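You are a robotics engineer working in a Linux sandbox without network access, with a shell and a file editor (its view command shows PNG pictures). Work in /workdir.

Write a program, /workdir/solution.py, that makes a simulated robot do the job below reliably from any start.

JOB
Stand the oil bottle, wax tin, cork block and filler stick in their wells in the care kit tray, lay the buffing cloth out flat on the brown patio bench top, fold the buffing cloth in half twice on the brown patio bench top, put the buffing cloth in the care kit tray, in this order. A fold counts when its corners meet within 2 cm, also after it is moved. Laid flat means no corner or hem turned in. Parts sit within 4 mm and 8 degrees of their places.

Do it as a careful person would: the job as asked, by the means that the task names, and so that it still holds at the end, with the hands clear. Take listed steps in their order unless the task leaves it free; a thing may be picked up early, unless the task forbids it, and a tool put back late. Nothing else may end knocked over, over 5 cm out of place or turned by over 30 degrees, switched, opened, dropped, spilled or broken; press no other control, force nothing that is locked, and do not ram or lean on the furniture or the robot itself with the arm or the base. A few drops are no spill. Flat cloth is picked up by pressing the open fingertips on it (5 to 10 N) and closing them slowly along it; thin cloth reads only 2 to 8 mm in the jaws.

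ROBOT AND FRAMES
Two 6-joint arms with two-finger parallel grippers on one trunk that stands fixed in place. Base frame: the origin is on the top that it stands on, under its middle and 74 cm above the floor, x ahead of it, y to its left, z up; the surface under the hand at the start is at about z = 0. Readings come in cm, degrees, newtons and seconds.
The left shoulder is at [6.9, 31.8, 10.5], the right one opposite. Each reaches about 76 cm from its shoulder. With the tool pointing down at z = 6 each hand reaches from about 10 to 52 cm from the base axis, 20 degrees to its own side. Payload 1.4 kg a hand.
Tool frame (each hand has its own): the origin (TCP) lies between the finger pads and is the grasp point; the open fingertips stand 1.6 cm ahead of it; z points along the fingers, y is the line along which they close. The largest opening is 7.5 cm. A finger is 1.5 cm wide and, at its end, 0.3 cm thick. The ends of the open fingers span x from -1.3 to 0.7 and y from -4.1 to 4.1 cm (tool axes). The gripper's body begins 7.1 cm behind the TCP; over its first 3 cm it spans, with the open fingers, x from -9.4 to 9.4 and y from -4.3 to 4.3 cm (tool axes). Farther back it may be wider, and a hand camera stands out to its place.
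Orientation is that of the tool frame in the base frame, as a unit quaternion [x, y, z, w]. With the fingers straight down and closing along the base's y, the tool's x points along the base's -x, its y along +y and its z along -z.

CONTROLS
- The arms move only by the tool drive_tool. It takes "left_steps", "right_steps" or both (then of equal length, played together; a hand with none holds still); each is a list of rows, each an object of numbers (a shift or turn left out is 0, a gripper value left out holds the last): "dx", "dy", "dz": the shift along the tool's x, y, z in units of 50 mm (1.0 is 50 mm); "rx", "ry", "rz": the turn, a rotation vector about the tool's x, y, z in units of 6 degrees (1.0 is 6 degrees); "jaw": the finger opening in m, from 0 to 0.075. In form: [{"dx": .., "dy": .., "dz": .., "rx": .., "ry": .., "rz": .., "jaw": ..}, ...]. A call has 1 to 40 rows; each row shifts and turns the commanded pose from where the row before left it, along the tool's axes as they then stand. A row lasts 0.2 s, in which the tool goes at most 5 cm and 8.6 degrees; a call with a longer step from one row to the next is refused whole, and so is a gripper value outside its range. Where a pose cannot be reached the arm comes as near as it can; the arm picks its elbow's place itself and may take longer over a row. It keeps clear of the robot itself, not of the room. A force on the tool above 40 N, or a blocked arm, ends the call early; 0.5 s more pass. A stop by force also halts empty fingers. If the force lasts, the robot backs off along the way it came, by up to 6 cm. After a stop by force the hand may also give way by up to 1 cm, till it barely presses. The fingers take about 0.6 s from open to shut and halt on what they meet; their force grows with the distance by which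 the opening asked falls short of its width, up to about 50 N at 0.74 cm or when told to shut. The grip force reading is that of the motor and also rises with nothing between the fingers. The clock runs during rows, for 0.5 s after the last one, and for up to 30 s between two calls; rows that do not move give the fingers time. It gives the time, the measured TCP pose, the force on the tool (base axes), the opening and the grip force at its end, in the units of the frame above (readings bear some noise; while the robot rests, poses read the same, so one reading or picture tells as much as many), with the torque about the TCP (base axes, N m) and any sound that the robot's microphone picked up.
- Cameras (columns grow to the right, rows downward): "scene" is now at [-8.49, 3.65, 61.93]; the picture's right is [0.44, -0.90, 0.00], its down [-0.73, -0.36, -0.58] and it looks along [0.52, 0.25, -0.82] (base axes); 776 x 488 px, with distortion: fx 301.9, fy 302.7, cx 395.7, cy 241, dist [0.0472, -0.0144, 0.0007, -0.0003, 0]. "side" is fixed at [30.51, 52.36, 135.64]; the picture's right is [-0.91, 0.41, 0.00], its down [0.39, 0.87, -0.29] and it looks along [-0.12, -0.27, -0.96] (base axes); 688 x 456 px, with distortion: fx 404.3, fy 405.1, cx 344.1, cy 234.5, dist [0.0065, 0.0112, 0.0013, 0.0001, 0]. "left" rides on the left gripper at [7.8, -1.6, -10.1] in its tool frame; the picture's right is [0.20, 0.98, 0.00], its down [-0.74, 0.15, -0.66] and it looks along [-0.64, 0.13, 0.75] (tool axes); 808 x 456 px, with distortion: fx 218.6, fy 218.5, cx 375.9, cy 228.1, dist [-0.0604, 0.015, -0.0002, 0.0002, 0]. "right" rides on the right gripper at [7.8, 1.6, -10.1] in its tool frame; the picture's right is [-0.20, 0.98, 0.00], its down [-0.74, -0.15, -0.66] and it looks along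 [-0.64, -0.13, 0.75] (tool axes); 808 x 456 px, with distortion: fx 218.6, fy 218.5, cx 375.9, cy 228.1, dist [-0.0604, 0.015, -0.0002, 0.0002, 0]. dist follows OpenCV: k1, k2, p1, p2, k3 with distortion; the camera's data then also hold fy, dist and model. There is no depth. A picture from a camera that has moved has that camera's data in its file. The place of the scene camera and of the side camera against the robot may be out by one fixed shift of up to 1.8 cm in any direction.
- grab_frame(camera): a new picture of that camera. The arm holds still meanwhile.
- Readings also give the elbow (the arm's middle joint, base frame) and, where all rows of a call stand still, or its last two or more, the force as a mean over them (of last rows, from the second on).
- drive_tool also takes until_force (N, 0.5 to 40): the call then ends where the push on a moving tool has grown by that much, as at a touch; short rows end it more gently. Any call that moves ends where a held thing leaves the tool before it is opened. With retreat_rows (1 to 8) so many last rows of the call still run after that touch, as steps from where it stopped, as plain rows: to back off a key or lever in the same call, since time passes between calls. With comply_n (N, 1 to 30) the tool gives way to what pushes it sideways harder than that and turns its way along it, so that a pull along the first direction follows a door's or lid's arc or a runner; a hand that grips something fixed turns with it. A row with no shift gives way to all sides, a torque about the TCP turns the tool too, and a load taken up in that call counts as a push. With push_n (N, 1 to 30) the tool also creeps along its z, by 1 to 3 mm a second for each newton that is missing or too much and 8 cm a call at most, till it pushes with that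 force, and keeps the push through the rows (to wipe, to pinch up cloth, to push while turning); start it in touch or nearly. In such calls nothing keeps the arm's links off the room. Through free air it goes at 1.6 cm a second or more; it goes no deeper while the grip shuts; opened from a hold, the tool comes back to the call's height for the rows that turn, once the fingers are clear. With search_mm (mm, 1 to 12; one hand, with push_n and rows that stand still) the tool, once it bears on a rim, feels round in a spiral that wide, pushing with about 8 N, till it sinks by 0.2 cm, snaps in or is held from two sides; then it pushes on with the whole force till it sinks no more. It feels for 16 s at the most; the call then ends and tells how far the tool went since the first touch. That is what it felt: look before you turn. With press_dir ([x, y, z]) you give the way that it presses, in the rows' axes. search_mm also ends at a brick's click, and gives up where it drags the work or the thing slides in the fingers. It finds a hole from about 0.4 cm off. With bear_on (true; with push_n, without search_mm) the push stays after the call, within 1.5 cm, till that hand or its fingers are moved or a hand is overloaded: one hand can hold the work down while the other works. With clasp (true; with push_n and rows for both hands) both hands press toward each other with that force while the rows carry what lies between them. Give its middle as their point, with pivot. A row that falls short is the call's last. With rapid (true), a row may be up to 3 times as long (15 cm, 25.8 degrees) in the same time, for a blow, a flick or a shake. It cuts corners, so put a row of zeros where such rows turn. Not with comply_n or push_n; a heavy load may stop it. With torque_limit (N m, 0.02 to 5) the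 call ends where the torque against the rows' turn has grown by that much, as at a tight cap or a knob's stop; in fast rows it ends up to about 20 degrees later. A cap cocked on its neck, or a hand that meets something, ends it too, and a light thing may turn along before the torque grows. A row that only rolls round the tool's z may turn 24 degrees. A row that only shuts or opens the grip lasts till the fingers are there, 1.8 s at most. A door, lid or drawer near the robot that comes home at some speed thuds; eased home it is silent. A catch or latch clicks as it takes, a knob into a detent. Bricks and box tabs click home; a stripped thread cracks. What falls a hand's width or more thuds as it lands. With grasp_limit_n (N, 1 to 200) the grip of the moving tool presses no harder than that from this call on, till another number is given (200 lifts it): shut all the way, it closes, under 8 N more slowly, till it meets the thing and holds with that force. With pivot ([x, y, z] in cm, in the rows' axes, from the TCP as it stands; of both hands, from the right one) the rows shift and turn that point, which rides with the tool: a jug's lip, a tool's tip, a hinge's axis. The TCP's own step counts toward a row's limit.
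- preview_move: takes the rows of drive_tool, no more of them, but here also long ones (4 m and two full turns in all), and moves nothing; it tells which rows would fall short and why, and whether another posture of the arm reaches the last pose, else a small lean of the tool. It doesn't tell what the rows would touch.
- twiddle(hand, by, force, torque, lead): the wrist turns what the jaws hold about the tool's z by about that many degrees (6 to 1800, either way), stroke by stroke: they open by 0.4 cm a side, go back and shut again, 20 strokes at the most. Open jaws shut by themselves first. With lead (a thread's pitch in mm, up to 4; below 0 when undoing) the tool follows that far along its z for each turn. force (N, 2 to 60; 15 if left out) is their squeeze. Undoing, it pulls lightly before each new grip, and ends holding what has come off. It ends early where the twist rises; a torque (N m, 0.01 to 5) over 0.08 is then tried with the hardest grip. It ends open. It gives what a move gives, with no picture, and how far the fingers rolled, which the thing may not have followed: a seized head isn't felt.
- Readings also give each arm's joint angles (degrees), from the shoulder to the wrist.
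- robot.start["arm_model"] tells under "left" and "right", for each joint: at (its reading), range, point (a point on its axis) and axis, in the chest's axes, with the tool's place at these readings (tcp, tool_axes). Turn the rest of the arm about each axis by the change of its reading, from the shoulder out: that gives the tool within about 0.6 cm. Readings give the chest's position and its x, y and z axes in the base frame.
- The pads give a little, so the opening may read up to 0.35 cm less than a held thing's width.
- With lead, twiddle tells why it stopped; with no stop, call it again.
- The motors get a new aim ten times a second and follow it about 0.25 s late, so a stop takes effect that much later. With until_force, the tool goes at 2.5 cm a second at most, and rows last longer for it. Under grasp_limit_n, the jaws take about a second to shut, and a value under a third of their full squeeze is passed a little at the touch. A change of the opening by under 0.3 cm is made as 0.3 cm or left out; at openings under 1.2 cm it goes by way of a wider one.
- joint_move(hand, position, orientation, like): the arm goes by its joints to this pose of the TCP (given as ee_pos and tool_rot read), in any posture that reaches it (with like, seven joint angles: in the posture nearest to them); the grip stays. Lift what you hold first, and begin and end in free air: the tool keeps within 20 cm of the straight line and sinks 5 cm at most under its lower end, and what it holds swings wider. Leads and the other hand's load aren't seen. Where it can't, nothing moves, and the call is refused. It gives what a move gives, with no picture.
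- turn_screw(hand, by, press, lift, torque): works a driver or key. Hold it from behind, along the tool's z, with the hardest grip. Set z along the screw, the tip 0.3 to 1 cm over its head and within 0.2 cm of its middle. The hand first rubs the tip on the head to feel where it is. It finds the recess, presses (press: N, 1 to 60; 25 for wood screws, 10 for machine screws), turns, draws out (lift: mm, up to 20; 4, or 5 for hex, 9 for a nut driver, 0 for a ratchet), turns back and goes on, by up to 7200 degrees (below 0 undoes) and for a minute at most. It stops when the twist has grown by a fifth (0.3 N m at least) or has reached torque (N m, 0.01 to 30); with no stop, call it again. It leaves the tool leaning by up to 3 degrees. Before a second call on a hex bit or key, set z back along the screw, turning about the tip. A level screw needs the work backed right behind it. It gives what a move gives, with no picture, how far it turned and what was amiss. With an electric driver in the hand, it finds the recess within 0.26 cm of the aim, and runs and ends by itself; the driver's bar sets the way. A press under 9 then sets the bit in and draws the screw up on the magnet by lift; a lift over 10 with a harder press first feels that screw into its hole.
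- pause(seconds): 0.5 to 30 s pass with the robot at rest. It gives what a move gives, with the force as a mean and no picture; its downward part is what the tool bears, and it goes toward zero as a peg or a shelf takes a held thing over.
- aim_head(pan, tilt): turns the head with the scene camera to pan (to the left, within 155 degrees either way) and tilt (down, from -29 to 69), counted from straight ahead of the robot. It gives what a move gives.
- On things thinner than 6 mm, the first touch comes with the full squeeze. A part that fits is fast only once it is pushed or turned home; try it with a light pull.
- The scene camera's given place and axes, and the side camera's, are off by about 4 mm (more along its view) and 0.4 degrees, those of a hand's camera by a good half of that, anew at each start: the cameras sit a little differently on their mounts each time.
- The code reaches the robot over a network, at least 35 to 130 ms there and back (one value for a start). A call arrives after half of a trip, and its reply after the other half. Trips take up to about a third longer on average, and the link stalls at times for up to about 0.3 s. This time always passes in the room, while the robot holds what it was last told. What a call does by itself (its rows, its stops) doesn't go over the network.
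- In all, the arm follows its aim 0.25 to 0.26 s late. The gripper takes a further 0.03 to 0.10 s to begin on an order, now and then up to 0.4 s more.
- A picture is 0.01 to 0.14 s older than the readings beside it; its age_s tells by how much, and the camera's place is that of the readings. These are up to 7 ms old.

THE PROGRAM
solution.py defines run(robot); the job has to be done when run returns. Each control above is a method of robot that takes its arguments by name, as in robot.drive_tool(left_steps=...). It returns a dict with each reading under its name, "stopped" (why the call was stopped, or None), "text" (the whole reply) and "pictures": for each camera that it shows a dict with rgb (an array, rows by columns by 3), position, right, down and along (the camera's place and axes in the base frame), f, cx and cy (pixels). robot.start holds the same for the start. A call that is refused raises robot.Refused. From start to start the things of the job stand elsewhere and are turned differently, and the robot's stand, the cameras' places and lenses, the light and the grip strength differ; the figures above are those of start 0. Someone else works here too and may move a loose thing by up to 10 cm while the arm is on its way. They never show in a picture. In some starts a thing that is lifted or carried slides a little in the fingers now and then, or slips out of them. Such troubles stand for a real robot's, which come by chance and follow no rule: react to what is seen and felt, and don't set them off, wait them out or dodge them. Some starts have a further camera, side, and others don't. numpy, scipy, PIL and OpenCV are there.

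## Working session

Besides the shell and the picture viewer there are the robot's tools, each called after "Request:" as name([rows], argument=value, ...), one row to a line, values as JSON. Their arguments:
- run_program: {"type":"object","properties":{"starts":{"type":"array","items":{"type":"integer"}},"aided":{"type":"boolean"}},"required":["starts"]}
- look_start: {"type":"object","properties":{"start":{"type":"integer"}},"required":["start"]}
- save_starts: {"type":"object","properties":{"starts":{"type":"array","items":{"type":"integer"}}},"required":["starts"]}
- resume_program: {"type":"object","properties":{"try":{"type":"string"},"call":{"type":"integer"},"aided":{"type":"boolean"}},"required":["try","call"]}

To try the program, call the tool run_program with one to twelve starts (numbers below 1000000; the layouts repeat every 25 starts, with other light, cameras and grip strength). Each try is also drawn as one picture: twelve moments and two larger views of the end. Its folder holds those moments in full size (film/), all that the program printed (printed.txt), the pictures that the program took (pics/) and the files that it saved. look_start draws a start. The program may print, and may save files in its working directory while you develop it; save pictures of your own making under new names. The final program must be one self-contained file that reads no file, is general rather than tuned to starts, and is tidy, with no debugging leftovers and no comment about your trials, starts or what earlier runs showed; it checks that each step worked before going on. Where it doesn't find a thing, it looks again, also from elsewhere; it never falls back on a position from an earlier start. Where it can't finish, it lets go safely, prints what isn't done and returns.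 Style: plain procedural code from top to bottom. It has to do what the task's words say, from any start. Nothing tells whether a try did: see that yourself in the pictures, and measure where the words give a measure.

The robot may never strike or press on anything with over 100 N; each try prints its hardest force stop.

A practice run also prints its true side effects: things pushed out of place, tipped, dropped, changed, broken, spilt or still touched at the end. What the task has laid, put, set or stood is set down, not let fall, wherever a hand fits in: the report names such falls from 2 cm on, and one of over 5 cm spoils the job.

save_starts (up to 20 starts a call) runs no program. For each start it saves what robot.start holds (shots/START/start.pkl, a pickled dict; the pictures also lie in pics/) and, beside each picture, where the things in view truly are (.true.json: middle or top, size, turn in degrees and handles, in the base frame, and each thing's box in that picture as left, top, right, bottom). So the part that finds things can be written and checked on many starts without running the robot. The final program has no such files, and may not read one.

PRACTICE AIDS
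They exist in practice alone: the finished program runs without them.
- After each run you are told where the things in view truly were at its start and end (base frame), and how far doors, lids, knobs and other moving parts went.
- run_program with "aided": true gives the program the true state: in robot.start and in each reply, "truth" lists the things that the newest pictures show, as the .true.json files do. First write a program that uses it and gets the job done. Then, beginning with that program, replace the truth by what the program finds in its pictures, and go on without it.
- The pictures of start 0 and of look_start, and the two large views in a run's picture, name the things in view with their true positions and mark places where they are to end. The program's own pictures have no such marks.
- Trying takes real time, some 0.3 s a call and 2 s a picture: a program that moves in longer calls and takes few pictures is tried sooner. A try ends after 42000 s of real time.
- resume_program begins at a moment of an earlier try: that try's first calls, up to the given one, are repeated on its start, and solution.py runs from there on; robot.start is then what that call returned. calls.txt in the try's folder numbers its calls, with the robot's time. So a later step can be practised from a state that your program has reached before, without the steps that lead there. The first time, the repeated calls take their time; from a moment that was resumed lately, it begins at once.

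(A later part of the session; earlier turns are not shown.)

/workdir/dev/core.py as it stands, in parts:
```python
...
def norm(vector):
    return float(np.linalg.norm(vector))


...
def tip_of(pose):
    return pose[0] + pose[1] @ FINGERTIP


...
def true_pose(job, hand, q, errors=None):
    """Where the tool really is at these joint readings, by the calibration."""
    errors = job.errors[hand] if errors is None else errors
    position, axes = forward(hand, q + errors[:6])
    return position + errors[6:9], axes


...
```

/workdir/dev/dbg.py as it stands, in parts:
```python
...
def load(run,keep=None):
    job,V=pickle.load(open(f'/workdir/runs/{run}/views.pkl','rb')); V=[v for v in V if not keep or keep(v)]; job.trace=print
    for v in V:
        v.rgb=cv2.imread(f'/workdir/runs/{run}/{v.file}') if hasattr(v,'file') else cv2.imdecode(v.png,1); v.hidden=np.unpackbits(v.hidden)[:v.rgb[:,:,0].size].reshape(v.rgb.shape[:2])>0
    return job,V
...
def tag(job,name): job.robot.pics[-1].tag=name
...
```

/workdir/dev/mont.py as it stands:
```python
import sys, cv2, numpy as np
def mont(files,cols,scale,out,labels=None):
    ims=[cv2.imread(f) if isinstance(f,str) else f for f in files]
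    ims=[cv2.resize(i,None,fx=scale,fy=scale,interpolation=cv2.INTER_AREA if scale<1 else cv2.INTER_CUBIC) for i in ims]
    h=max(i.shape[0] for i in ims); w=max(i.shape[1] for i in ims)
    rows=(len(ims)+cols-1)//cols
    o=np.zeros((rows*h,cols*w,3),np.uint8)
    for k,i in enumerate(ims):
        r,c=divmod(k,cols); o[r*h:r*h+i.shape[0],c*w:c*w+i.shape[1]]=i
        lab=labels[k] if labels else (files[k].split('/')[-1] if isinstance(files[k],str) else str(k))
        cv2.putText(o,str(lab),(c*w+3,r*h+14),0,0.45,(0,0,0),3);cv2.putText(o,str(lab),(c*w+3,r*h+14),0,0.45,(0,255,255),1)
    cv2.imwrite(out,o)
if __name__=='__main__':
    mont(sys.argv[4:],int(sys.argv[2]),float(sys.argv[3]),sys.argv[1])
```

View /workdir/dev/m1.png

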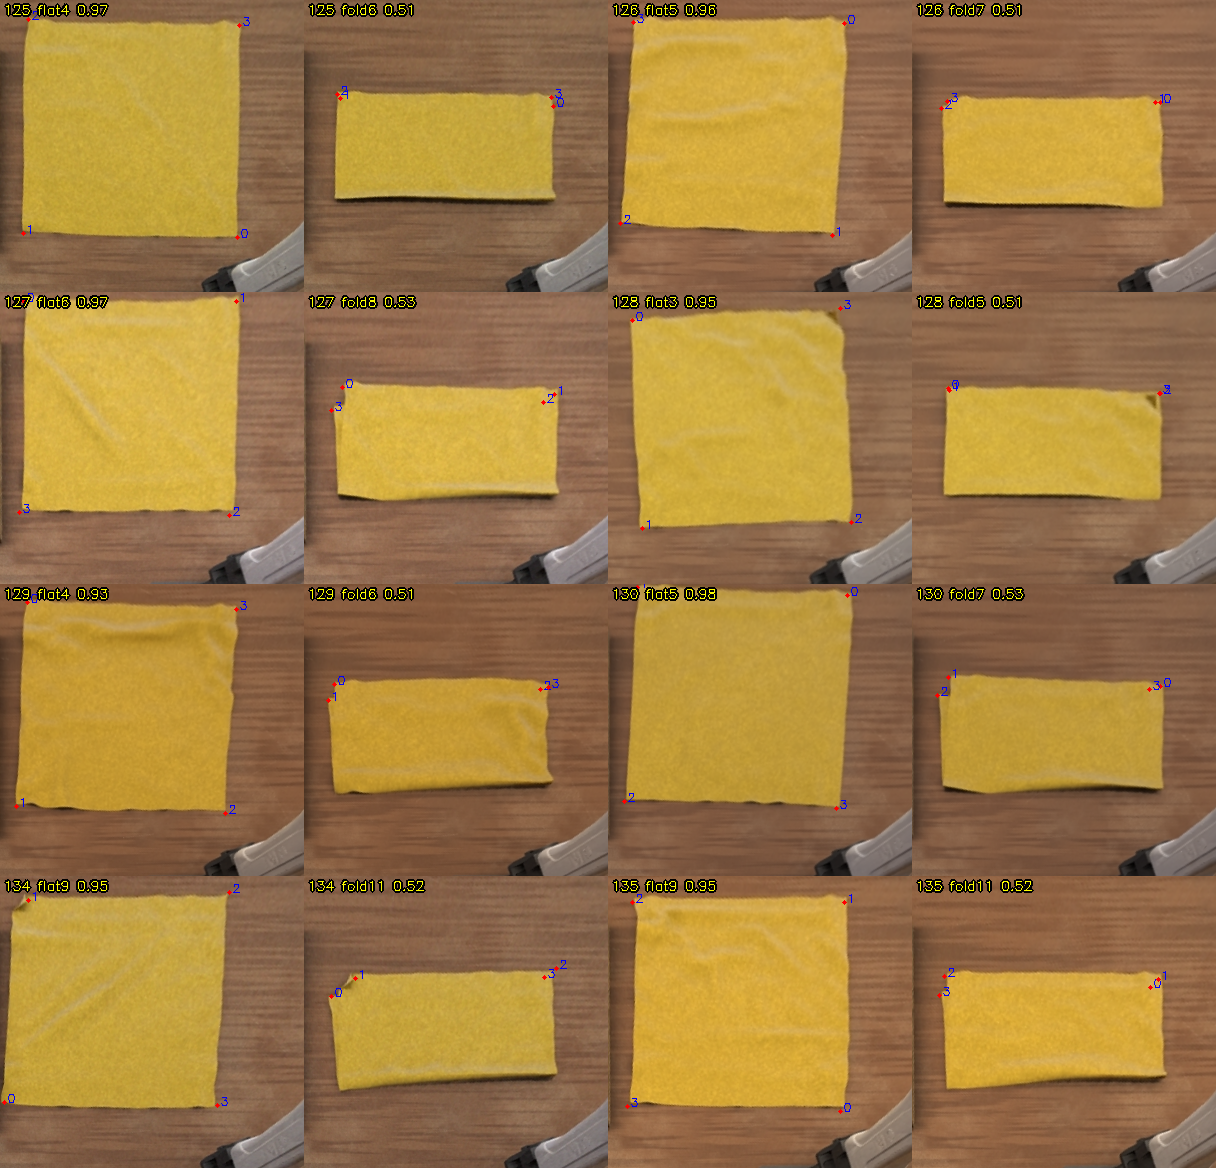

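```bash
cd /workdir/dev; cat > t75.py <<'E'
from show import *
ims=[];lab=[]; H=sys.argv[2]
for d in sorted(glob.glob(f'/workdir/runs/{sys.argv[1]}*')):
    run=d.split('/')[-1]; job,V=load(run,lambda v:v.cam in HANDS or v.tag.startswith('hang')); k=[i for i,v in enumerate(V) if v.tag.startswith('hang')]
    if not k: continue
    W=[v for v in V[:k[0]] if v.cam==H][-2:]
    for v,n in zip(W,('hover','shut')):
        C=np.array(v.truth['buffing cloth']['own_corners']); s=1 if H=='left' else -1; c=C[[int(np.argmax(C[:,:2]@w)) for w in ((1,s),(-1,s))]]; t=tip_of(true_pose(job,H,v.q))
        print(run,n,'tip',t.round(1),'far,near',(c-t)[:,0].round(1),'y',(c-t)[:,1].round(1),'sum',(c-t)[:,0].sum().round(1),'len',round(norm(c[0]-c[1]),1),end=' | ')
    print(); ims.append(cv2.resize(v.rgb[0:260,100:660,::-1],None,fx=.9,fy=.9)); lab.append(run[9:])
mont(ims,3,1,'/workdir/dev/m1.png',lab)
E
python3 t75.py 115 right;  python3 t75.py 115 left; grep -h -B8 "balance left" ../runs/115_start1{25,27,30,35}/log.txt | grep -e "^aim" -e "pinch" | head -16
```

```text
115_start125 hover tip [ 36.1 -33.3   3.8] far,near [ 17.8 -17.3] y [-2.3 -1.9] sum 0.5 len 35.1 | 115_start125 shut tip [ 35.1 -33.5  -0.3] far,near [ 17.  -15.1] y [-2.4 -1.9] sum 1.9 len 32.1 | 
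115_start126 hover tip [ 37.4 -31.9   4.2] far,near [ 16.4 -18.2] y [-3.  -1.2] sum -1.8 len 34.6 | 115_start126 shut tip [ 35.6 -32.7  -0.3] far,near [ 16.8 -15.1] y [-2.4 -0.9] sum 1.8 len 31.9 | 
115_start127 hover tip [ 39.3 -33.3   3.8] far,near [ 16.7 -18.2] y [-1.4 -0.6] sum -1.4 len 34.9 | 115_start127 shut tip [ 37.3 -32.8  -0.3] far,near [ 16.8 -14.9] y [-2.3 -1.2] sum 1.9 len 31.7 | 
115_start128 hover tip [ 37.8 -33.3   3.9] far,near [ 15.5 -17.7] y [ 0.  -2.9] sum -2.1 len 33.4 | 115_start128 shut tip [ 36.4 -33.8  -0.3] far,near [ 14.8 -15.2] y [ 0.2 -2.8] sum -0.4 len 30.2 | 
115_start129 hover tip [ 37.4 -32.    3.8] far,near [ 16.4 -17.2] y [-3.  -1.2] sum -0.9 len 33.6 | 115_start129 shut tip [ 36.6 -32.   -0.3] far,near [ 16.3 -15.5] y [-2.2 -1.4] sum 0.8 len 31.8 | 
115_start130 hover tip [ 39.1 -33.4   3.9] far,near [ 17.2 -18. ] y [-2.2 -0.4] sum -0.7 len 35.2 | 115_start130 shut tip [ 37.6 -33.2  -0.3] far,near [ 17.1 -15. ] y [-2.6 -0.9] sum 2.0 len 32.1 | 
115_start134 hover tip [ 36.9 -30.4   3.8] far,near [ 17.9 -16.8] y [-3.2 -1.4] sum 1.2 len 34.7 | 115_start134 shut tip [ 35.2 -30.8  -0.3] far,near [ 17.6 -14.4] y [-3.1 -0.5] sum 3.1 len 32.1 | 
115_start135 hover tip [ 37.2 -33.8   4.1] far,near [ 16.5 -18.2] y [-1.2 -0.4] sum -1.7 len 34.7 | 115_start135 shut tip [ 35.  -33.1  -0.1] far,near [ 17.3 -14.9] y [-1.7 -1.2] sum 2.5 len 32.2 | 
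115_start125 hover tip [36.5 -1.6  4.7] far,near [ 17.6 -16.9] y [0.9 1.7] sum 0.7 len 34.5 | 115_start125 shut tip [36.1 -2.3  0.5] far,near [ 16.3 -15.4] y [2.  2.4] sum 0.8 len 31.7 | 
115_start126 hover tip [37.7 -1.3  4.5] far,near [ 16.7 -16.5] y [1.1 3.3] sum 0.2 len 33.3 | 115_start126 shut tip [37.7 -1.2  0. ] far,near [ 15.6 -16. ] y [1.3 3.1] sum -0.5 len 31.7 | 
115_start127 hover tip [39.3 -1.9  4.5] far,near [ 17.1 -17.7] y [2.  2.7] sum -0.6 len 34.8 | 115_start127 shut tip [38.8 -1.4  0.1] far,near [ 16.3 -15.4] y [1.6 2.6] sum 0.9 len 31.7 | 
115_start128 hover tip [36.7 -2.3  4.5] far,near [ 16.7 -17.6] y [2.2 0.6] sum -0.9 len 34.3 | 115_start128 shut tip [36.1 -2.5  0.1] far,near [ 15.9 -16. ] y [2.6 1.1] sum -0.0 len 31.9 | 
115_start129 hover tip [38.2 -0.9  4.5] far,near [ 16.9 -16.8] y [0.3 2.2] sum 0.1 len 33.8 | 115_start129 shut tip [37.5 -1.3  0.2] far,near [ 13.8 -14.7] y [2.3 3.1] sum -0.8 len 28.5 | 
115_start130 hover tip [40.1 -1.6  4. ] far,near [ 17.4 -17.9] y [0.8 2.9] sum -0.6 len 35.4 | 115_start130 shut tip [39.  -1.6  0.2] far,near [ 16.7 -15. ] y [1.1 3.1] sum 1.6 len 31.8 | 
115_start134 hover tip [37.3  1.1  4.4] far,near [ 15.4 -16.6] y [-1.9  2.2] sum -1.1 len 32.3 | 115_start134 shut tip [37.   0.4 -0. ] far,near [ 14.5 -13.8] y [-1.1  3.7] sum 0.8 len 28.7 | 
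115_start135 hover tip [37.  -1.7  4.4] far,near [ 16.8 -16.9] y [1.7 2.5] sum -0.2 len 33.7 | 115_start135 shut tip [36.2 -1.8 -0.1] far,near [ 15.6 -14.6] y [2.5 2.8] sum 1.0 len 30.2 | 
aim left [0.33 0.8  0.46] [-0.2  -0.06 -0.07] 69 0.5
aim right [ 1.07  0.03 -0.01] [ 0.03 -0.28  0.57] 71 0.3
  pinch left [36.5 -2.4] yaw -91 tilt 4 off [-0.2 -0.   0.4] w 0.21
  pinch right [ 35.3 -33.5] yaw 89 tilt 0 off [-0.2  0.1 -0.3] w 0.28
aim left [ 0.03 -0.13 -0.06] [ 0.01 -0.02 -0.09] 64 0.4
aim right [ 1.34 -0.13  0.1 ] [ 0.05 -0.11  0.01] 66 0.5
  pinch left [38.9 -1.6] yaw -90 tilt 4 off [-0.2  0.2  0.1] w 0.2
  pinch right [ 37.8 -32.9] yaw -270 tilt 0 off [-0.6  0.1 -0.3] w 0.2
aim left [-0.32  0.44  0.03] [ 0.06 -0.08 -0.51] 39 0.5
aim right [ 1.68  0.12 -0.12] [ 0.01 -0.23 -0.03] 41 0.3
  pinch left [ 34.2 -13.5] yaw -69 tilt 30 off [ 0.2 -0.2  0.3] w 0.48
  pinch left [ 32.5 -14.1] yaw -69 tilt 30 off [ 0.3 -0.3  0.4] w 0.3
  pinch left [ 32.5 -14.1] yaw -69 tilt 30 off [0.2 0.1 0.3] w 0.32
  pinch left [ 30.8 -14.8] yaw -69 tilt 30 off [0.5 0.1 0.3] w 0.36
aim left [0.72 0.35 1.03] [-0.17 -0.22 -0.47] 63 0.3
aim right [ 0.99 -0.19  0.15] [ 0.03 -0.11 -0.21] 69 0.3
```

View /workdir/dev/m1.png

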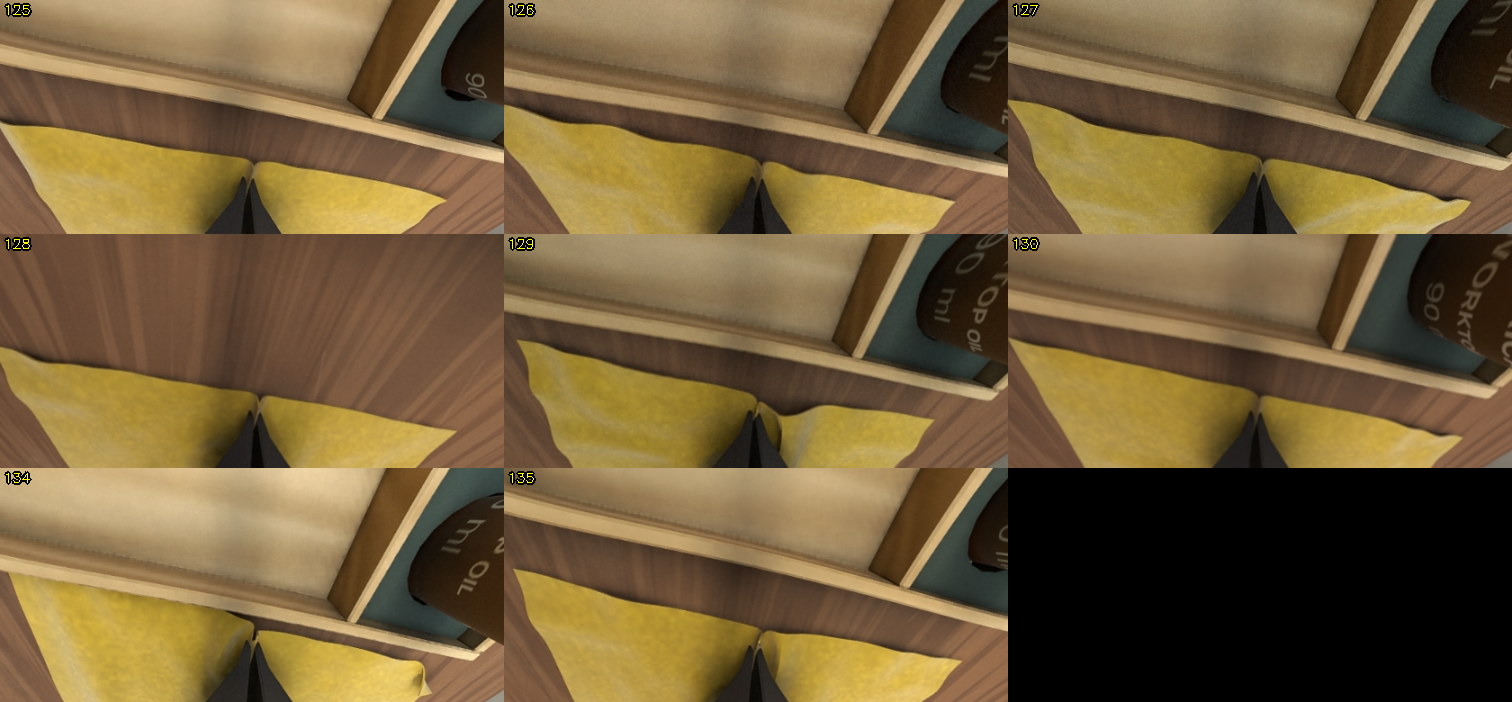

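```bash
cd /workdir; wc -l dev/src/*; cat dev/src/76_fold.py
```

```text
    65 dev/src/00_head.py
   247 dev/src/10_geometry.py
    83 dev/src/20_hand.py
   157 dev/src/30_tray.py
   260 dev/src/40_motion.py
   114 dev/src/50_looking.py
   172 dev/src/60_part_sight.py
    91 dev/src/62_parts.py
   214 dev/src/64_stand.py
   117 dev/src/70_cloth.py
   150 dev/src/72_pinch.py
   156 dev/src/74_flatten.py
   220 dev/src/76_fold.py
    19 dev/src/90_run.py
  2065 total
# --------------------------------------------------------------------------- folding and stowing the cloth


def facing_side(shape, angle):
    """The middle of a four-sided shape's side that faces most nearly a heading, that of the side opposite, and
    the heading which the first one faces."""
    corners = four_sides(shape).corners
    middles = (corners + np.roll(corners, -1, 0)) / 2
    side = np.argmax([unit(middles[k] - middles[k - 2]) @ direction(angle) for k in range(4)])
    return middles[side], middles[side - 2], heading(middles[side] - middles[side - 2])


def hem_balance(job, hand, line):
    """How much further the cloth reaches to the left of a pinched line than to its right, by the hand's camera."""
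    view, tip = look(job, hand), tip_of(tool(job, hand))
    band = grid_points((-2, 5) if hand == "left" else (-5, 2), (-23, 23), 0.15)
    yellow = sample(yellowness(view), project(view, place_points((at_height(tip, 0.2), rot_z(line)), band))) > 0.5
    reach = band[0, yellow.sum(0) > 10, 1]
    job.trace("  balance", hand, *((reach.min().round(1), reach.max().round(1)) if len(reach) else ()))
    return reach.max() + reach.min() if len(reach) else 0.0


def raise_ridge(job, spots, line, force, thickness):
    """Pinch up the cloth on a line till each hand holds that thickness, with as much cloth on one side as on the other."""
    spots, hands = dict(spots), list(spots)
    for _ in range(4):
        trying = {hand: spots[hand] for hand in hands}
        come_to(job, {hand: above(pose, 1.6) for hand, pose in trying.items()})
        pinch(job, trying, dict.fromkeys(hands, force))
        for hand, pose in trying.items():
            if width(job, hand) > thickness:
                balance = hem_balance(job, hand, line)
                if abs(balance) < 2.2:
                    hands.remove(hand)
                else:
                    spots[hand] = pose[0] + at_height(1.8 * np.sign(balance) * direction(line + 90), 0), pose[1]
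        if not hands:
            return spots
        press(job, {hand: trying[hand] for hand in hands}, dict.fromkeys(hands, 4.0), (), (0.6, 1))
        set_jaws(job, dict.fromkeys(hands, np.linspace(1.3, RIDGE_OPENING + 0.4, 8)))
        glide(job, {hand: [above(trying[hand], 1.6)] for hand in hands})
    raise Trouble("the fingers don't get hold of the cloth's middle")


def hover(job, shape, spots):
    """Take the open hands over poses on the cloth; gives these as corrected by what their cameras see."""
    travel(job, {hand: above(pose, 4) for hand, pose in spots.items()}, dict.fromkeys(spots, RIDGE_OPENING))
    note(job, job.robot.pause(seconds=0.5))
    return {hand: (pose[0] - aiming_error(job, hand, shape), pose[1]) for hand, pose in spots.items()}


def drape(job, spots, line, lane, lean):
    """Lift the cloth by the line between two pinches till its halves hang together, and draw it down towards the robot."""
    first, apart = tip_of(spots["left"])[:2], norm((tip_of(spots["left"]) - tip_of(spots["right"]))[:2])

    def move(stops):
        routes = {hand: [] for hand in HANDS}
        for (point, z, share), hand in itertools.product(stops, HANDS):
            angle = line + share * (-89 - line)
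            tip = at_height(point + (hand == "right") * (apart + 0.3 + 0.7 * share) * direction(angle), z)
            axes = rot(at_height(share * lean * direction(angle), 0)) @ rot_z(angle - line) @ spots[hand][1]
            routes[hand].append(nearest_pose(job, hand, tip, axes, job.q[hand]))
        follow(job, joint_paths(job, routes, 2), apart=-1.5)

    start = np.array([52.0, lane])
    move([(first + way * (start - first), z, share) for way, z, share in (
        (0, 4, 0), (0, 7, 0), (0, 11, 0.2), (0.1, 15, 0.5), (0.3, 19, 0.8), (0.7, 19, 1), (1, 19.5, 1), (1, 17.5, 1))])
    note(job, job.robot.pause(seconds=1))
    job.hook("hang")
    move([(start - (way, 0), z, 1) for way, z in ((2, 15.6), (8, 15), (15, 13), (21, 10), (25, 5.5))])
    set_jaws(job, dict.fromkeys(HANDS, [PINCH_OPENING]))
    carry(job, {hand: [tip_of(tool(job, hand)) + (0, side, 5), tip_of(tool(job, hand)) + (3, 4 * side, 9)]
                for hand, side in zip(HANDS, (1, -1))}, step=2)


def see_fold(job, length, breadth):
    """Look at the folded cloth, which has to be a rectangle of about that size."""
    shape = see_cloth(job)
    job.hook("fold", shape)
    quad = four_sides(shape)
    if np.abs(np.sort(quad.sides) - (breadth, breadth, length, length)).max() > 1.9 or quad.gaps.max() > 2.5:
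        raise Trouble("the fold has come out askew")
    return shape


def fold_once(job, shape):
    """Fold the flat cloth by the middles of its side hems; the fold ends up towards the robot."""
    left, right, angle = facing_side(shape, 90)
    line = angle - 180
    spots = {"left": pinch_pose(job, "left", left + 1.6 * direction(line), line),
             "right": pinch_pose(job, "right", right - 1.6 * direction(line), angle)}
    if not all(spots.values()):
        raise Trouble("the cloth is out of reach")
    drape(job, raise_ridge(job, hover(job, shape, spots), line, 7.0, 0.185), line, left_lane(job), 30)
    return see_fold(job, CLOTH_SIDE, CLOTH_SIDE / 2)


def slide(job, start, goal, turn, touches, opening, force):
    """Press fingertips on the cloth at these offsets from a point, and slide that to a goal with a turn.

    The hands draw apart a little on the way, which keeps the cloth taut.
    """
    def pose(hand, yaw, pitch, share, z=0.1):
        point = start + share * (goal - start) + rot_z(share * turn)[:2, :2] @ touches[hand] * (1 + 0.12 * share ** 0.7)
        axes = attitude(yaw + (share - 0.5) * turn)
        return nearest_pose(job, hand, at_height(point, z), rot(-pitch * rot_z(bearing(hand, point))[:, 1]) @ axes)

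    def options(hand):
        for offset, pitch in itertools.product(range(-60, 61, 30), (0, 20)):
            yaw = bearing(hand, tip_of(pose(hand, 0, 0, 0.5))) + offset
            poses = [pose(hand, yaw, pitch, share) for share in (0, 0.5, 1)]
            twist = max(abs(wrap(yaw_of(p) - yaw - share * turn)) for p, share in zip(poses, (-0.5, 0, 0.5)))
            merit = min(3, clearance(job, hand, poses, opening + 1).min()) - twist / 8 - pitch / 60 - abs(offset) / 600
            yield SimpleNamespace(hand=hand, merit=merit, stance=(hand, yaw, pitch), joints=[must_reach(job, hand, p) for p in poses])

    def merit(choice):
        return sum(option.merit for option in choice) + min(
            4, *(arm_gap(job, {**job.q, **{option.hand: option.joints[k] for option in choice}}) for k in range(3)))

    stances = {option.hand: option.stance for option in max(itertools.product(*map(options, touches)), key=merit)}
    shares = eased(max(3, norm(goal - start) + 0.22 * abs(turn)) / 1.5 + 1)
    travel(job, {hand: pose(*stance, 0, 3.5) for hand, stance in stances.items()}, dict.fromkeys(stances, opening))
    press(job, {hand: pose(*stance, 0) for hand, stance in stances.items()}, dict.fromkeys(stances, force))
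    follow(job, {hand: [must_reach(job, hand, pose(*stance, share)) for share in shares] for hand, stance in stances.items()},
           forces=dict.fromkeys(stances, [force] * len(shares)))
    carry(job, {hand: [tip_of(tool(job, hand)) + 6 * UP] for hand in stances}, step=2)


def fold_again(job, shape):
    """Turn the halved cloth till both hands can get at its middle, and fold it there.

    The left hand lifts the first fold a little, which raises a ridge through both layers for the right hand.
    """
    fold, hems, angle = facing_side(shape, 180)
    for _ in range(3):
        if abs(wrap(angle - 115)) < 7:
            break
        slide(job, (fold + hems) / 2, np.array([37.0, -21.0]), 1.05 * wrap(115 - angle),
              {hand: 3 * direction(angle) + 12 * direction(angle + side) for hand, side in zip(HANDS, (-90, 90))}, 0, 5.0)
        shape = see_fold(job, CLOTH_SIDE, CLOTH_SIDE / 2)
        fold, hems, angle = facing_side(shape, 125)
    line = wrap(angle - 180)
    # The finger on the side that ends up underneath bears harder, so that the layers don't slip there.
    spots = hover(job, shape, {
        "left": tip_pose(at_height(fold + 1.1 * direction(line), 0), attitude(line, 30)),
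        "right": tip_pose(at_height(hems - 1.9 * direction(line), 0), rot(at_height(-5 * direction(line), 0)) @ attitude(line, -12))})
    spots.update(raise_ridge(job, {"left": spots["left"]}, line, 10.0, 0.3))
    come_to(job, {"left": above(spots["left"], 2.5)})
    spots.update(raise_ridge(job, {"right": spots["right"]}, line, 11.0, 0.33))
    job.hook("shut")
    drape(job, spots, line, -13.0, 40)
    return see_fold(job, CLOTH_SIDE / 2, CLOTH_SIDE / 2)


def fold_cloth(job):
    """Lay the cloth flat and fold it twice; a fold that goes wrong is begun again from the flat cloth."""
    for _ in range(1):
        shape = lay_flat(job)
        try:
            return fold_again(job, fold_once(job, shape))
        except Trouble as trouble:
            job.trace("TROUBLE", trouble)
            problem = trouble
            put_cloth_down(job)
    raise Trouble(problem)


def pinch_fold(job, hand, point, angle):
    """Pinch a fold that faces a heading: one finger stays put on the cloth while the other scoops the fold up."""
    def pose(opening, z=0.1):
        tip = point - (3.2 - opening / 2) * direction(angle)
        return nearest_pose(job, hand, at_height(tip, z + ground_level(job, at_height(tip, 0))), attitude(angle - 90))

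    travel(job, {hand: pose(RIDGE_OPENING, 4)}, {hand: RIDGE_OPENING})
    come_to(job, {hand: pose(RIDGE_OPENING, 1.6)})
    press(job, {hand: pose(RIDGE_OPENING, 0)}, {hand: 7.0})
    for _ in range(6):
        openings = np.linspace(width(job, hand), 1.3, 2 + int(max(0, width(job, hand) - 1.3) / 0.45))[1:]
        try:
            follow(job, {hand: [must_reach(job, hand, pose(opening)) for opening in openings]}, {hand: openings}, {hand: [7.0] * len(openings)})
            break
        except Trouble:
            pass
    shut_along(job, {hand: pose(0.6, 0)}, {hand: 5.0}, 0, False)
    if not holds_cloth(job, hand):
        raise Trouble("the fingers don't get hold of the folded cloth")


def stow(job, shape):
    """Turn the folded cloth's last fold towards the tray, and draw it by that fold over the wall into the bay."""
    angle, problem = 180.0, "it doesn't stay in the bay"
    for _ in range(8):
        try:
            if shape is None:
                park(job)
                view = look_towards(job, job.tray[0] - (0, 10, 0))
                view.hidden = cv2.dilate(yellowness(view), np.ones((7, 7))) > 0.5
                follow_tray(job, view)
                shape = cloth_shape(job, view, 1.0) or see_cloth(job)
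                job.hook("stow", shape)
            bay = compose(job.tray, (at_height(BAY_CENTRE, 0), np.eye(3)))
            if np.all(np.abs(place_points(invert(bay), np.c_[shape.outline, np.zeros(len(shape.outline))])[:, :2]) < np.add(BAY_HALF, 0.3)):
                return
            fold, hems, angle = facing_side(shape, angle)
            x, y, _ = place_points(invert(bay), at_height(fold, 0))
            wall, shape = -TRAY_HALF[1], None
            turn = wrap(heading(bay[1][:, 1]) - angle)
            if y < wall and (abs(turn) > 15 or abs(x) > 4 or y > wall - 2.5):
                slide(job, (fold + hems) / 2, place_points(bay, (0, wall - 13, 0))[:2], 1.12 * turn, {"right": np.zeros(2)}, 7.5, 6.0)
                angle += turn
                continue
            pinch_fold(job, "left", fold, angle)
            route = [(x, y - 2, 3.5)] + [(0, along, 7) for along in (wall - 1, wall + 8, 5) if along > y] + [(0, 8, 3)]
            carry(job, {"left": place_points(bay, route)}, {"left": bay[1] @ DOWN}, 2)
            let_go(job, ["left"], 3.5)
        except Trouble as trouble:
            job.trace("TROUBLE", trouble)
            problem, shape = trouble, None
            let_go(job, [hand for hand in HANDS if tip_of(tool(job, hand))[2] < 10] or ["left"], 3.5)
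    raise Trouble(problem)
```

```bash
cd /workdir; cat dev/src/72_pinch.py dev/src/74_flatten.py
```

```text
# --------------------------------------------------------------------------- pinching the cloth


def pinch_pose(job, hand, point, yaw, room=1.2):
    """The most upright clear pose with level fingertips on a point and the tool turned to a heading, or None."""
    level = float(ground_level(job, at_height(point, 0)))
    for pitch in sorted(range(-36, 41, 4), key=lambda pitch: abs(pitch - 1)):
        poses = [tip_pose(at_height(point, level + z), attitude(yaw, pitch)) for z in (0, 4)]
        if all(joints_for(job, hand, pose, 6) is not None for pose in poses) and clearance(job, hand, poses, 5).min() > room:
            return poses[0]
    return None


def pinch_near(job, hand, shape, target, yaw, margin, skews):
    """The cost and pose of the best pinch near a point of the outline, with both fingertips well on the cloth.

    skews gives the cost of each turn of the tool away from the heading yaw.
    """
    points = shape.points[np.linalg.norm(shape.points - target, axis=1) < 8]
    options = []
    for skew, cost in skews.items():
        across = direction(yaw + skew + 90) * PINCH_OPENING / 2
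        fits = np.min([depth_in(shape, points + side * across) for side in (-1, 0, 1)], axis=0) > margin
        if fits.any():
            point = points[np.argmin(np.linalg.norm(points - target, axis=1) + 100 * ~fits)]
            pose = pinch_pose(job, hand, point, yaw + skew)
            if pose:
                failures = sum(norm(point - spot) < 2.5 for spot in job.failed_spots)
                options.append((cost + norm(point - target) + 5 * (1 + pose[1][2, 2]) + 4 * failures, pose))
    return min(options, key=lambda option: option[0], default=(math.inf, None))


def yaw_of(pose):
    return wrap(heading(pose[1][:, 1]) - 90)


def press(job, spots, forces, heights=(1.2, 0.7, 0.3, 0.1), shares=(0.2, 0.5, 0.8, 1)):
    """Bring the fingertips down at these poses and bear down with growing shares of these forces."""
    follow(job, {hand: [must_reach(job, hand, above(pose, z)) for z in (*heights, *[0.1] * len(shares))] for hand, pose in spots.items()},
           forces={hand: np.r_[np.zeros(len(heights)), shares] * forces[hand] for hand in spots})


def shut_along(job, spots, forces, opening, pressed=True):
    """Close the pressed fingertips slowly to an opening; should a call be stopped, press again and go on."""
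    for _ in range(8):
        try:
            if not pressed:
                press(job, spots, forces, (), (0.6, 1))
            steps = 1 + int(max(width(job, hand) - opening for hand in spots) / 0.45)
            return set_jaws(job, {hand: np.linspace(width(job, hand), opening, steps + 1)[1:] if opening else [0] * 3
                                  for hand in spots}, grasp_limit_n=200)
        except Trouble:
            pressed = False


def pinch(job, spots, forces):
    """Press the open fingertips on the cloth at these poses and close them along it, easing off for the last squeeze."""
    press(job, spots, forces)
    shut_along(job, spots, forces, 1.3)
    shut_along(job, spots, dict.fromkeys(spots, 4.0), 0, False)


def holds_cloth(job, hand):
    return 0.185 < width(job, hand) < 3


def let_go(job, hands, opening=PINCH_OPENING, rise=6.0):
    """Open the fingers and lift them off the cloth."""
    set_jaws(job, {hand: [opening] for hand in hands})
    carry(job, {hand: [tip_of(tool(job, hand)) + rise * UP] for hand in hands}, step=2)


def stroke(job, spots, shifts, jaws=None):
    """Press the fingertips lightly on the cloth at these poses and slide them along the bench."""
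    paths = {}
    for hand, pose in spots.items():
        poses = [pose] + [nearest_pose(job, hand, tip_of(pose) + at_height(share * shifts[hand], 0.1), pose[1], job.q[hand])
                          for share in np.linspace(0.2, 1, 5)]
        last = np.argmin(np.r_[clearance(job, hand, poses[1:], PINCH_OPENING + 0.5), 0] > 0.9)
        paths[hand] = [must_reach(job, hand, poses[min(k, last)]) for k in range(1, 6)]
    follow(job, paths, jaws, dict.fromkeys(paths, [3.0] * 5))
    carry(job, {hand: [tip_of(tool(job, hand)) + 6 * UP] for hand in spots}, step=2)


def take(job, shape, spots, aim=True):
    """Pinch the cloth at these poses; a hand that comes up empty tries again a little further in."""
    job.failed_spots += [tip_of(pose)[:2] for pose in spots.values()]
    travel(job, {hand: above(pose, 4) for hand, pose in spots.items()}, dict.fromkeys(spots, PINCH_OPENING))
    if aim:
        note(job, job.robot.pause(seconds=0.5))
        spots = {hand: (pose[0] - aiming_error(job, hand, shape), pose[1]) for hand, pose in spots.items()}
    for attempt in range(1, 4):
        come_to(job, {hand: above(pose, 1.6) for hand, pose in spots.items()})
        pinch(job, spots, dict.fromkeys(spots, 7.0))
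        spots = {hand: (pose[0] + at_height(0.6 * unit(shape.middle - tip_of(pose)[:2]), 0), pose[1])
                 for hand, pose in spots.items() if not holds_cloth(job, hand)}
        if not spots:
            return
        let_go(job, spots, PINCH_OPENING + 0.4 * attempt, 3.5)
    raise Trouble("the fingers don't get hold of the cloth")


def landing_pose(job, hand, point, yaw):
    """A clear pose with level fingertips on a point, turned from this heading by as little as the arm needs."""
    for turn in sorted(range(-112, 113, 8), key=abs):
        pose = pinch_pose(job, hand, point, yaw + turn, 1.5)
        if pose:
            return pose
    raise Trouble(f"the {hand} hand can't get down at {np.round(point, 1)}")


def lay_start(landing, way, height, swing=0.0):
    """Where the fingertips wait before they lay the cloth along a way that ends at the landing pose."""
    return tip_of(landing) + at_height(swing * unit(way) - way, height + swing / 4)


def draw_down(job, landings, way, height, swing=0.0):
    """Draw the hanging cloth down along the bench; a swing back first makes its lower edge land further behind."""
    shares, levels = np.array([(0, 0.11, 0.4, 0.69, 0.89, 0.99, 1), (1, 0.91, 0.74, 0.54, 0.3, 0.1, 0)])
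    curve = np.c_[np.outer(shares - 1, way), np.maximum(levels * height, 1.5)]
    lengths = np.r_[0, np.cumsum(np.linalg.norm(np.diff(curve, axis=0), axis=1))]
    marks = np.r_[np.arange(0 if swing else 2, lengths[-1] - 4, 3.9), lengths[-1] - np.array([3.5, 1.6, 0.5, 0])]
    offsets = [at_height(share * swing * unit(way) - way, height + swing / 4) for share in (0.62, 0.24) if swing]
    offsets += list(np.array([np.interp(marks, lengths, values) for values in curve.T]).T)
    paths = {}
    for hand, landing in landings.items():
        start, paths[hand] = tool(job, hand), [job.q[hand]]
        for offset, share in zip(offsets, np.clip((np.arange(len(offsets)) - 1) / (len(offsets) - 4), 0, 1)):
            pose = nearest_pose(job, hand, tip_of(landing) + offset, blend(start, landing, share)[1], paths[hand][-1])
            paths[hand].append(must_reach(job, hand, pose))
    follow(job, {hand: path[1:] for hand, path in paths.items()})


def put_cloth_down(job):
    """After a mishap, lower what the hands may still hold, beside the tray or where they are, and get them clear."""
    for _ in range(4):
        tips = {hand: tip_of(tool(job, hand)) for hand in HANDS}
        high = {hand: tip for hand, tip in tips.items() if width(job, hand) < 3 and tip[2] > 6}
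        try:
            if high:
                middle = np.mean(list(high.values()), axis=0)
                shift = at_height((36, -20) if len(high) == 2 or "right" in high else (30, left_lane(job) - 8), middle[2]) - middle
                shift *= middle[1] < 40
                carry(job, {hand: [tip + shift, at_height(tip + shift, 4)] for hand, tip in high.items()},
                      {hand: attitude(bearing(hand, tip + shift), 20) for hand, tip in high.items()})
            low = [hand for hand in HANDS if width(job, hand) < 3 or tip_of(tool(job, hand))[2] < 3]
            return let_go(job, low) if low else None
        except Trouble:
            pass
    set_jaws(job, {hand: [PINCH_OPENING] for hand in HANDS})
# --------------------------------------------------------------------------- laying the cloth out


def left_lane(job):
    """The y along which the left hand works beside the tray."""
    return min(place_points(job.tray, box_corners((-16.5, 16.5), (-12.8, 12.8), (0,)))[:, 1].min() - 6, -3.0)


def hem_place(job, hand, outward, apart):
    """Where a hand ends up that lays the cloth outward, as far as the left arm reaches, or inward."""
    lane = left_lane(job)
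    far = ARM_BASE["left"][0] + math.sqrt(56.5 ** 2 - min(45.0, ARM_BASE["left"][1] - lane) ** 2)
    return np.array([far if outward else 21.5, lane - apart * (hand == "right")])


def round_base(hand, radius, angle, z):
    return at_height(ARM_BASE[hand][:2] + radius * direction(angle), z)


def draw_out(job, shape):
    """Lift the cloth by an outlying tip and draw it out along the bench; gives the way that its tail points."""
    options = []
    for tip, hand in itertools.product(shape.outline[sharp_corners(shape.outline, 150)], HANDS):
        yaw = bearing(hand, tip) + wrap(heading(tip - shape.middle) - bearing(hand, tip), 180)
        cost, pose = pinch_near(job, hand, shape, tip, yaw, 1.6, {skew: abs(skew) / 30 for skew in range(-75, 76, 25)})
        options.append((cost - norm(tip - shape.middle) + 4 * (hand == "left"), hand, pose))
    _, hand, pose = min(options, key=lambda option: option[0], default=(0, None, None))
    if not pose:
        raise Trouble("the cloth is out of reach")
    take(job, shape, {hand: pose}, aim=False)
    head = np.array((20, -22) if hand == "left" else (24, -36))
    way, landing = head - (53, left_lane(job) - 1), landing_pose(job, hand, head, bearing(hand, head))
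    start, finish = bearing(hand, pose[0]), lay_start(landing, way, 47)
    carry(job, {hand: [at_height(tip_of(pose), 20), round_base(hand, 29, start, 55)]}, {hand: attitude(start, 20)}, 3.5)
    arc = [easy_pose(job, hand, round_base(hand, 28, angle, 56), pitch=60) for angle in np.linspace(start, bearing(hand, finish), 4)[1:]]
    follow(job, joint_paths(job, {hand: arc}))
    carry(job, {hand: [finish]}, {hand: landing[1]})
    note(job, job.robot.pause(seconds=2))
    draw_down(job, {hand: landing}, way, 47)
    let_go(job, [hand])
    return -unit(way)


def skew_costs(job, hand, outward):
    """The drawback of each turn of the jaws against the hem: askew they hold badly, and one that the arm
    can't keep till the end twists the corner."""
    skews = np.arange(-105 if hand == "left" else -45, 106, 15)
    kept = np.array([skew for skew in skews if pinch_pose(job, hand, hem_place(job, hand, outward, 31), skew, 1.5)] + [360])
    return {skew: 1.2 * abs(math.sin(math.radians(2 * skew))) + abs(skew) / 150 + np.abs(kept - skew).min() / 14 for skew in skews}


def plan_lay(job, shape, ends, skews):
    """How the left and the right hand take the cloth at two points of its outline and which way they lay it, or None."""
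    yaw = wrap(heading(ends[0] - ends[1]) - 90)
    outward = (shape.middle - ends[0]) @ direction(yaw) < 0
    if abs(yaw) > 120:
        return None
    costs, poses = zip(*(pinch_near(job, hand, shape, end, yaw, 1.2, skews[hand, outward]) for hand, end in zip(HANDS, ends)))
    if not all(poses) or any(arm_gap(job, {hand: must_reach(job, hand, raised(job, hand, pose, height))
                                           for hand, pose in zip(HANDS, poses)}) < 2.5 for height in (0, 13)):
        return None
    return SimpleNamespace(cost=sum(costs) + (not outward), spots=dict(zip(HANDS, poses)), yaw=yaw, outward=outward, ends=ends)


def choose_hold(job, shape, trail):
    """The plan to lift the cloth by a corner that has trailed, and as much of a hem beside it as lies open; or None."""
    edge, holds, best = shape.outline, [], (-math.inf, None)
    corners = sharp_corners(edge, 135)
    skews = {key: skew_costs(job, *key) for key in itertools.product(HANDS, (True, False))}
    for first, way in itertools.product(corners, (1, -1)):
        lag = (edge[corners] @ trail).max() - edge[first] @ trail
        for end, bow, at_corner in stretches(edge, corners, first, way):
            length = norm(end - edge[first])
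            merit = min(length, CLOTH_SIDE) - 1.2 * max(0, lag - 2) - 2.5 * max(0, bow - 0.9 - 0.04 * length) + 5 * (at_corner and length > 31)
            holds += [(merit + 4 * (length < 31), (edge[first], end)), (merit, (end, edge[first]))]
    for merit, ends in sorted(holds, key=lambda hold: -hold[0]):
        plan = plan_lay(job, shape, ends, skews) if merit - 6 > max(best[0], -5) else None
        if plan and merit - plan.cost > best[0]:
            best = merit - plan.cost, plan
    job.trace("hold", round(best[0], 1))
    return best[1]


def hands_apart(job):
    return norm(tip_of(tool(job, "left")) - tip_of(tool(job, "right")))


def stretch(job):
    """Draw the right hand away till the taut cloth holds it back; gives the distance between the hands."""
    tip, apart = tip_of(tool(job, "right")), hands_apart(job)
    for extra in np.arange(1.5, 1.25 * CLOTH_SIDE - apart, 1.5):
        carry(job, {"right": [tip - (0, extra, 0)]})
        if apart + extra - hands_apart(job) > 1.3:
            break
    return hands_apart(job)


def lay_out(job, shape, plan):
    """Lift the cloth with both hands, stretch it and draw it down on the bench; gives the way that its tail points."""
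    def landings(apart):
        return {hand: landing_pose(job, hand, hem_place(job, hand, plan.outward, apart), yaw_of(plan.spots[hand]) - plan.yaw) for hand in HANDS}

    take(job, shape, plan.spots)
    way = np.array([(24 if plan.outward else 61) - hem_place(job, "left", plan.outward, 0)[0], 0]) * -1
    height, swing = (33, 11) if plan.outward else (35.5, 0)
    spots, routes = landings(max(hands_apart(job) - 1, 17)), {}
    carry(job, {hand: [at_height(tip_of(tool(job, hand)), 13)] for hand in HANDS})
    for hand in HANDS:
        first, last = tip_of(tool(job, hand)), lay_start(spots[hand], way, height, swing)
        routes[hand] = [at_height((first + last) / 2, 27), last]
    carry(job, routes, {hand: spots[hand][1] for hand in HANDS})
    spots = landings(stretch(job) - 0.3)
    job.trace("apart", round(hands_apart(job), 1), [(round(wrap(yaw_of(plan.spots[h]) - plan.yaw)), round(yaw_of(spots[h]))) for h in HANDS])
    draw_down(job, spots, way, height, swing)
    press(job, spots, dict.fromkeys(HANDS, 3.0), (0.8, 0.3))
    # The inner fingers stay put while the outer ones spread the corners.
    spread = {hand: spots[hand][1][:2, 1] * np.clip(spots[hand][1][:2, 1] @ (2 * np.sign(way[0]), side), -2.4, 2.4)
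              for hand, side in zip(HANDS, (1.2, -2.4))}
    stroke(job, spots, spread, dict.fromkeys(HANDS, np.linspace(1.3, PINCH_OPENING + 0.5, 5)))
    return -unit(way)


def smooth_out(job, quad):
    """Stroke the cloth outward at opposite corners, along one diagonal and then along the other."""
    for corners in (quad.corners[[1, 3]], quad.corners[[0, 2]]):
        shifts = {hand: 3.0 * unit(corner - corners.mean(0)) for hand, corner in zip(HANDS, corners)}
        spots = {hand: landing_pose(job, hand, corner - 1.7 * shifts[hand], bearing(hand, corner)) for hand, corner in zip(HANDS, corners)}
        travel(job, {hand: above(pose, 3.5) for hand, pose in spots.items()}, dict.fromkeys(HANDS, 0))
        press(job, spots, dict.fromkeys(HANDS, 3.0))
        stroke(job, spots, shifts)


def lay_flat(job):
    """Lift and lay the cloth, each time by corners that trailed the time before, till it is seen to lie flat."""
    trail, smoothed = np.zeros(2), False
    for _ in range(14):
        try:
            shape = see_cloth(job)
            job.hook("flat", shape)
            quad = four_sides(shape) if shape.cover > 0.82 else None
            if quad and quad.gaps.max() < 1.6 and abs(wrap(heading(quad.corners[0] - quad.corners[1]))) < 15:
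                if shape.cover > 0.92 and quad.sides.min() > 33.3:
                    return shape
                if not smoothed:
                    smoothed = True
                    smooth_out(job, quad)
                    continue
            plan = choose_hold(job, shape, trail) if shape.middle[1] < 25 else None
            if plan:
                job.trace("lay", np.array(plan.ends).round().tolist(), round(plan.yaw), plan.outward)
            trail, smoothed = lay_out(job, shape, plan) if plan else draw_out(job, shape), False
            job.failed_spots = []
        except Trouble as trouble:
            job.trace("TROUBLE", trouble)
            put_cloth_down(job)
    raise Trouble("the cloth doesn't come to lie flat")
```

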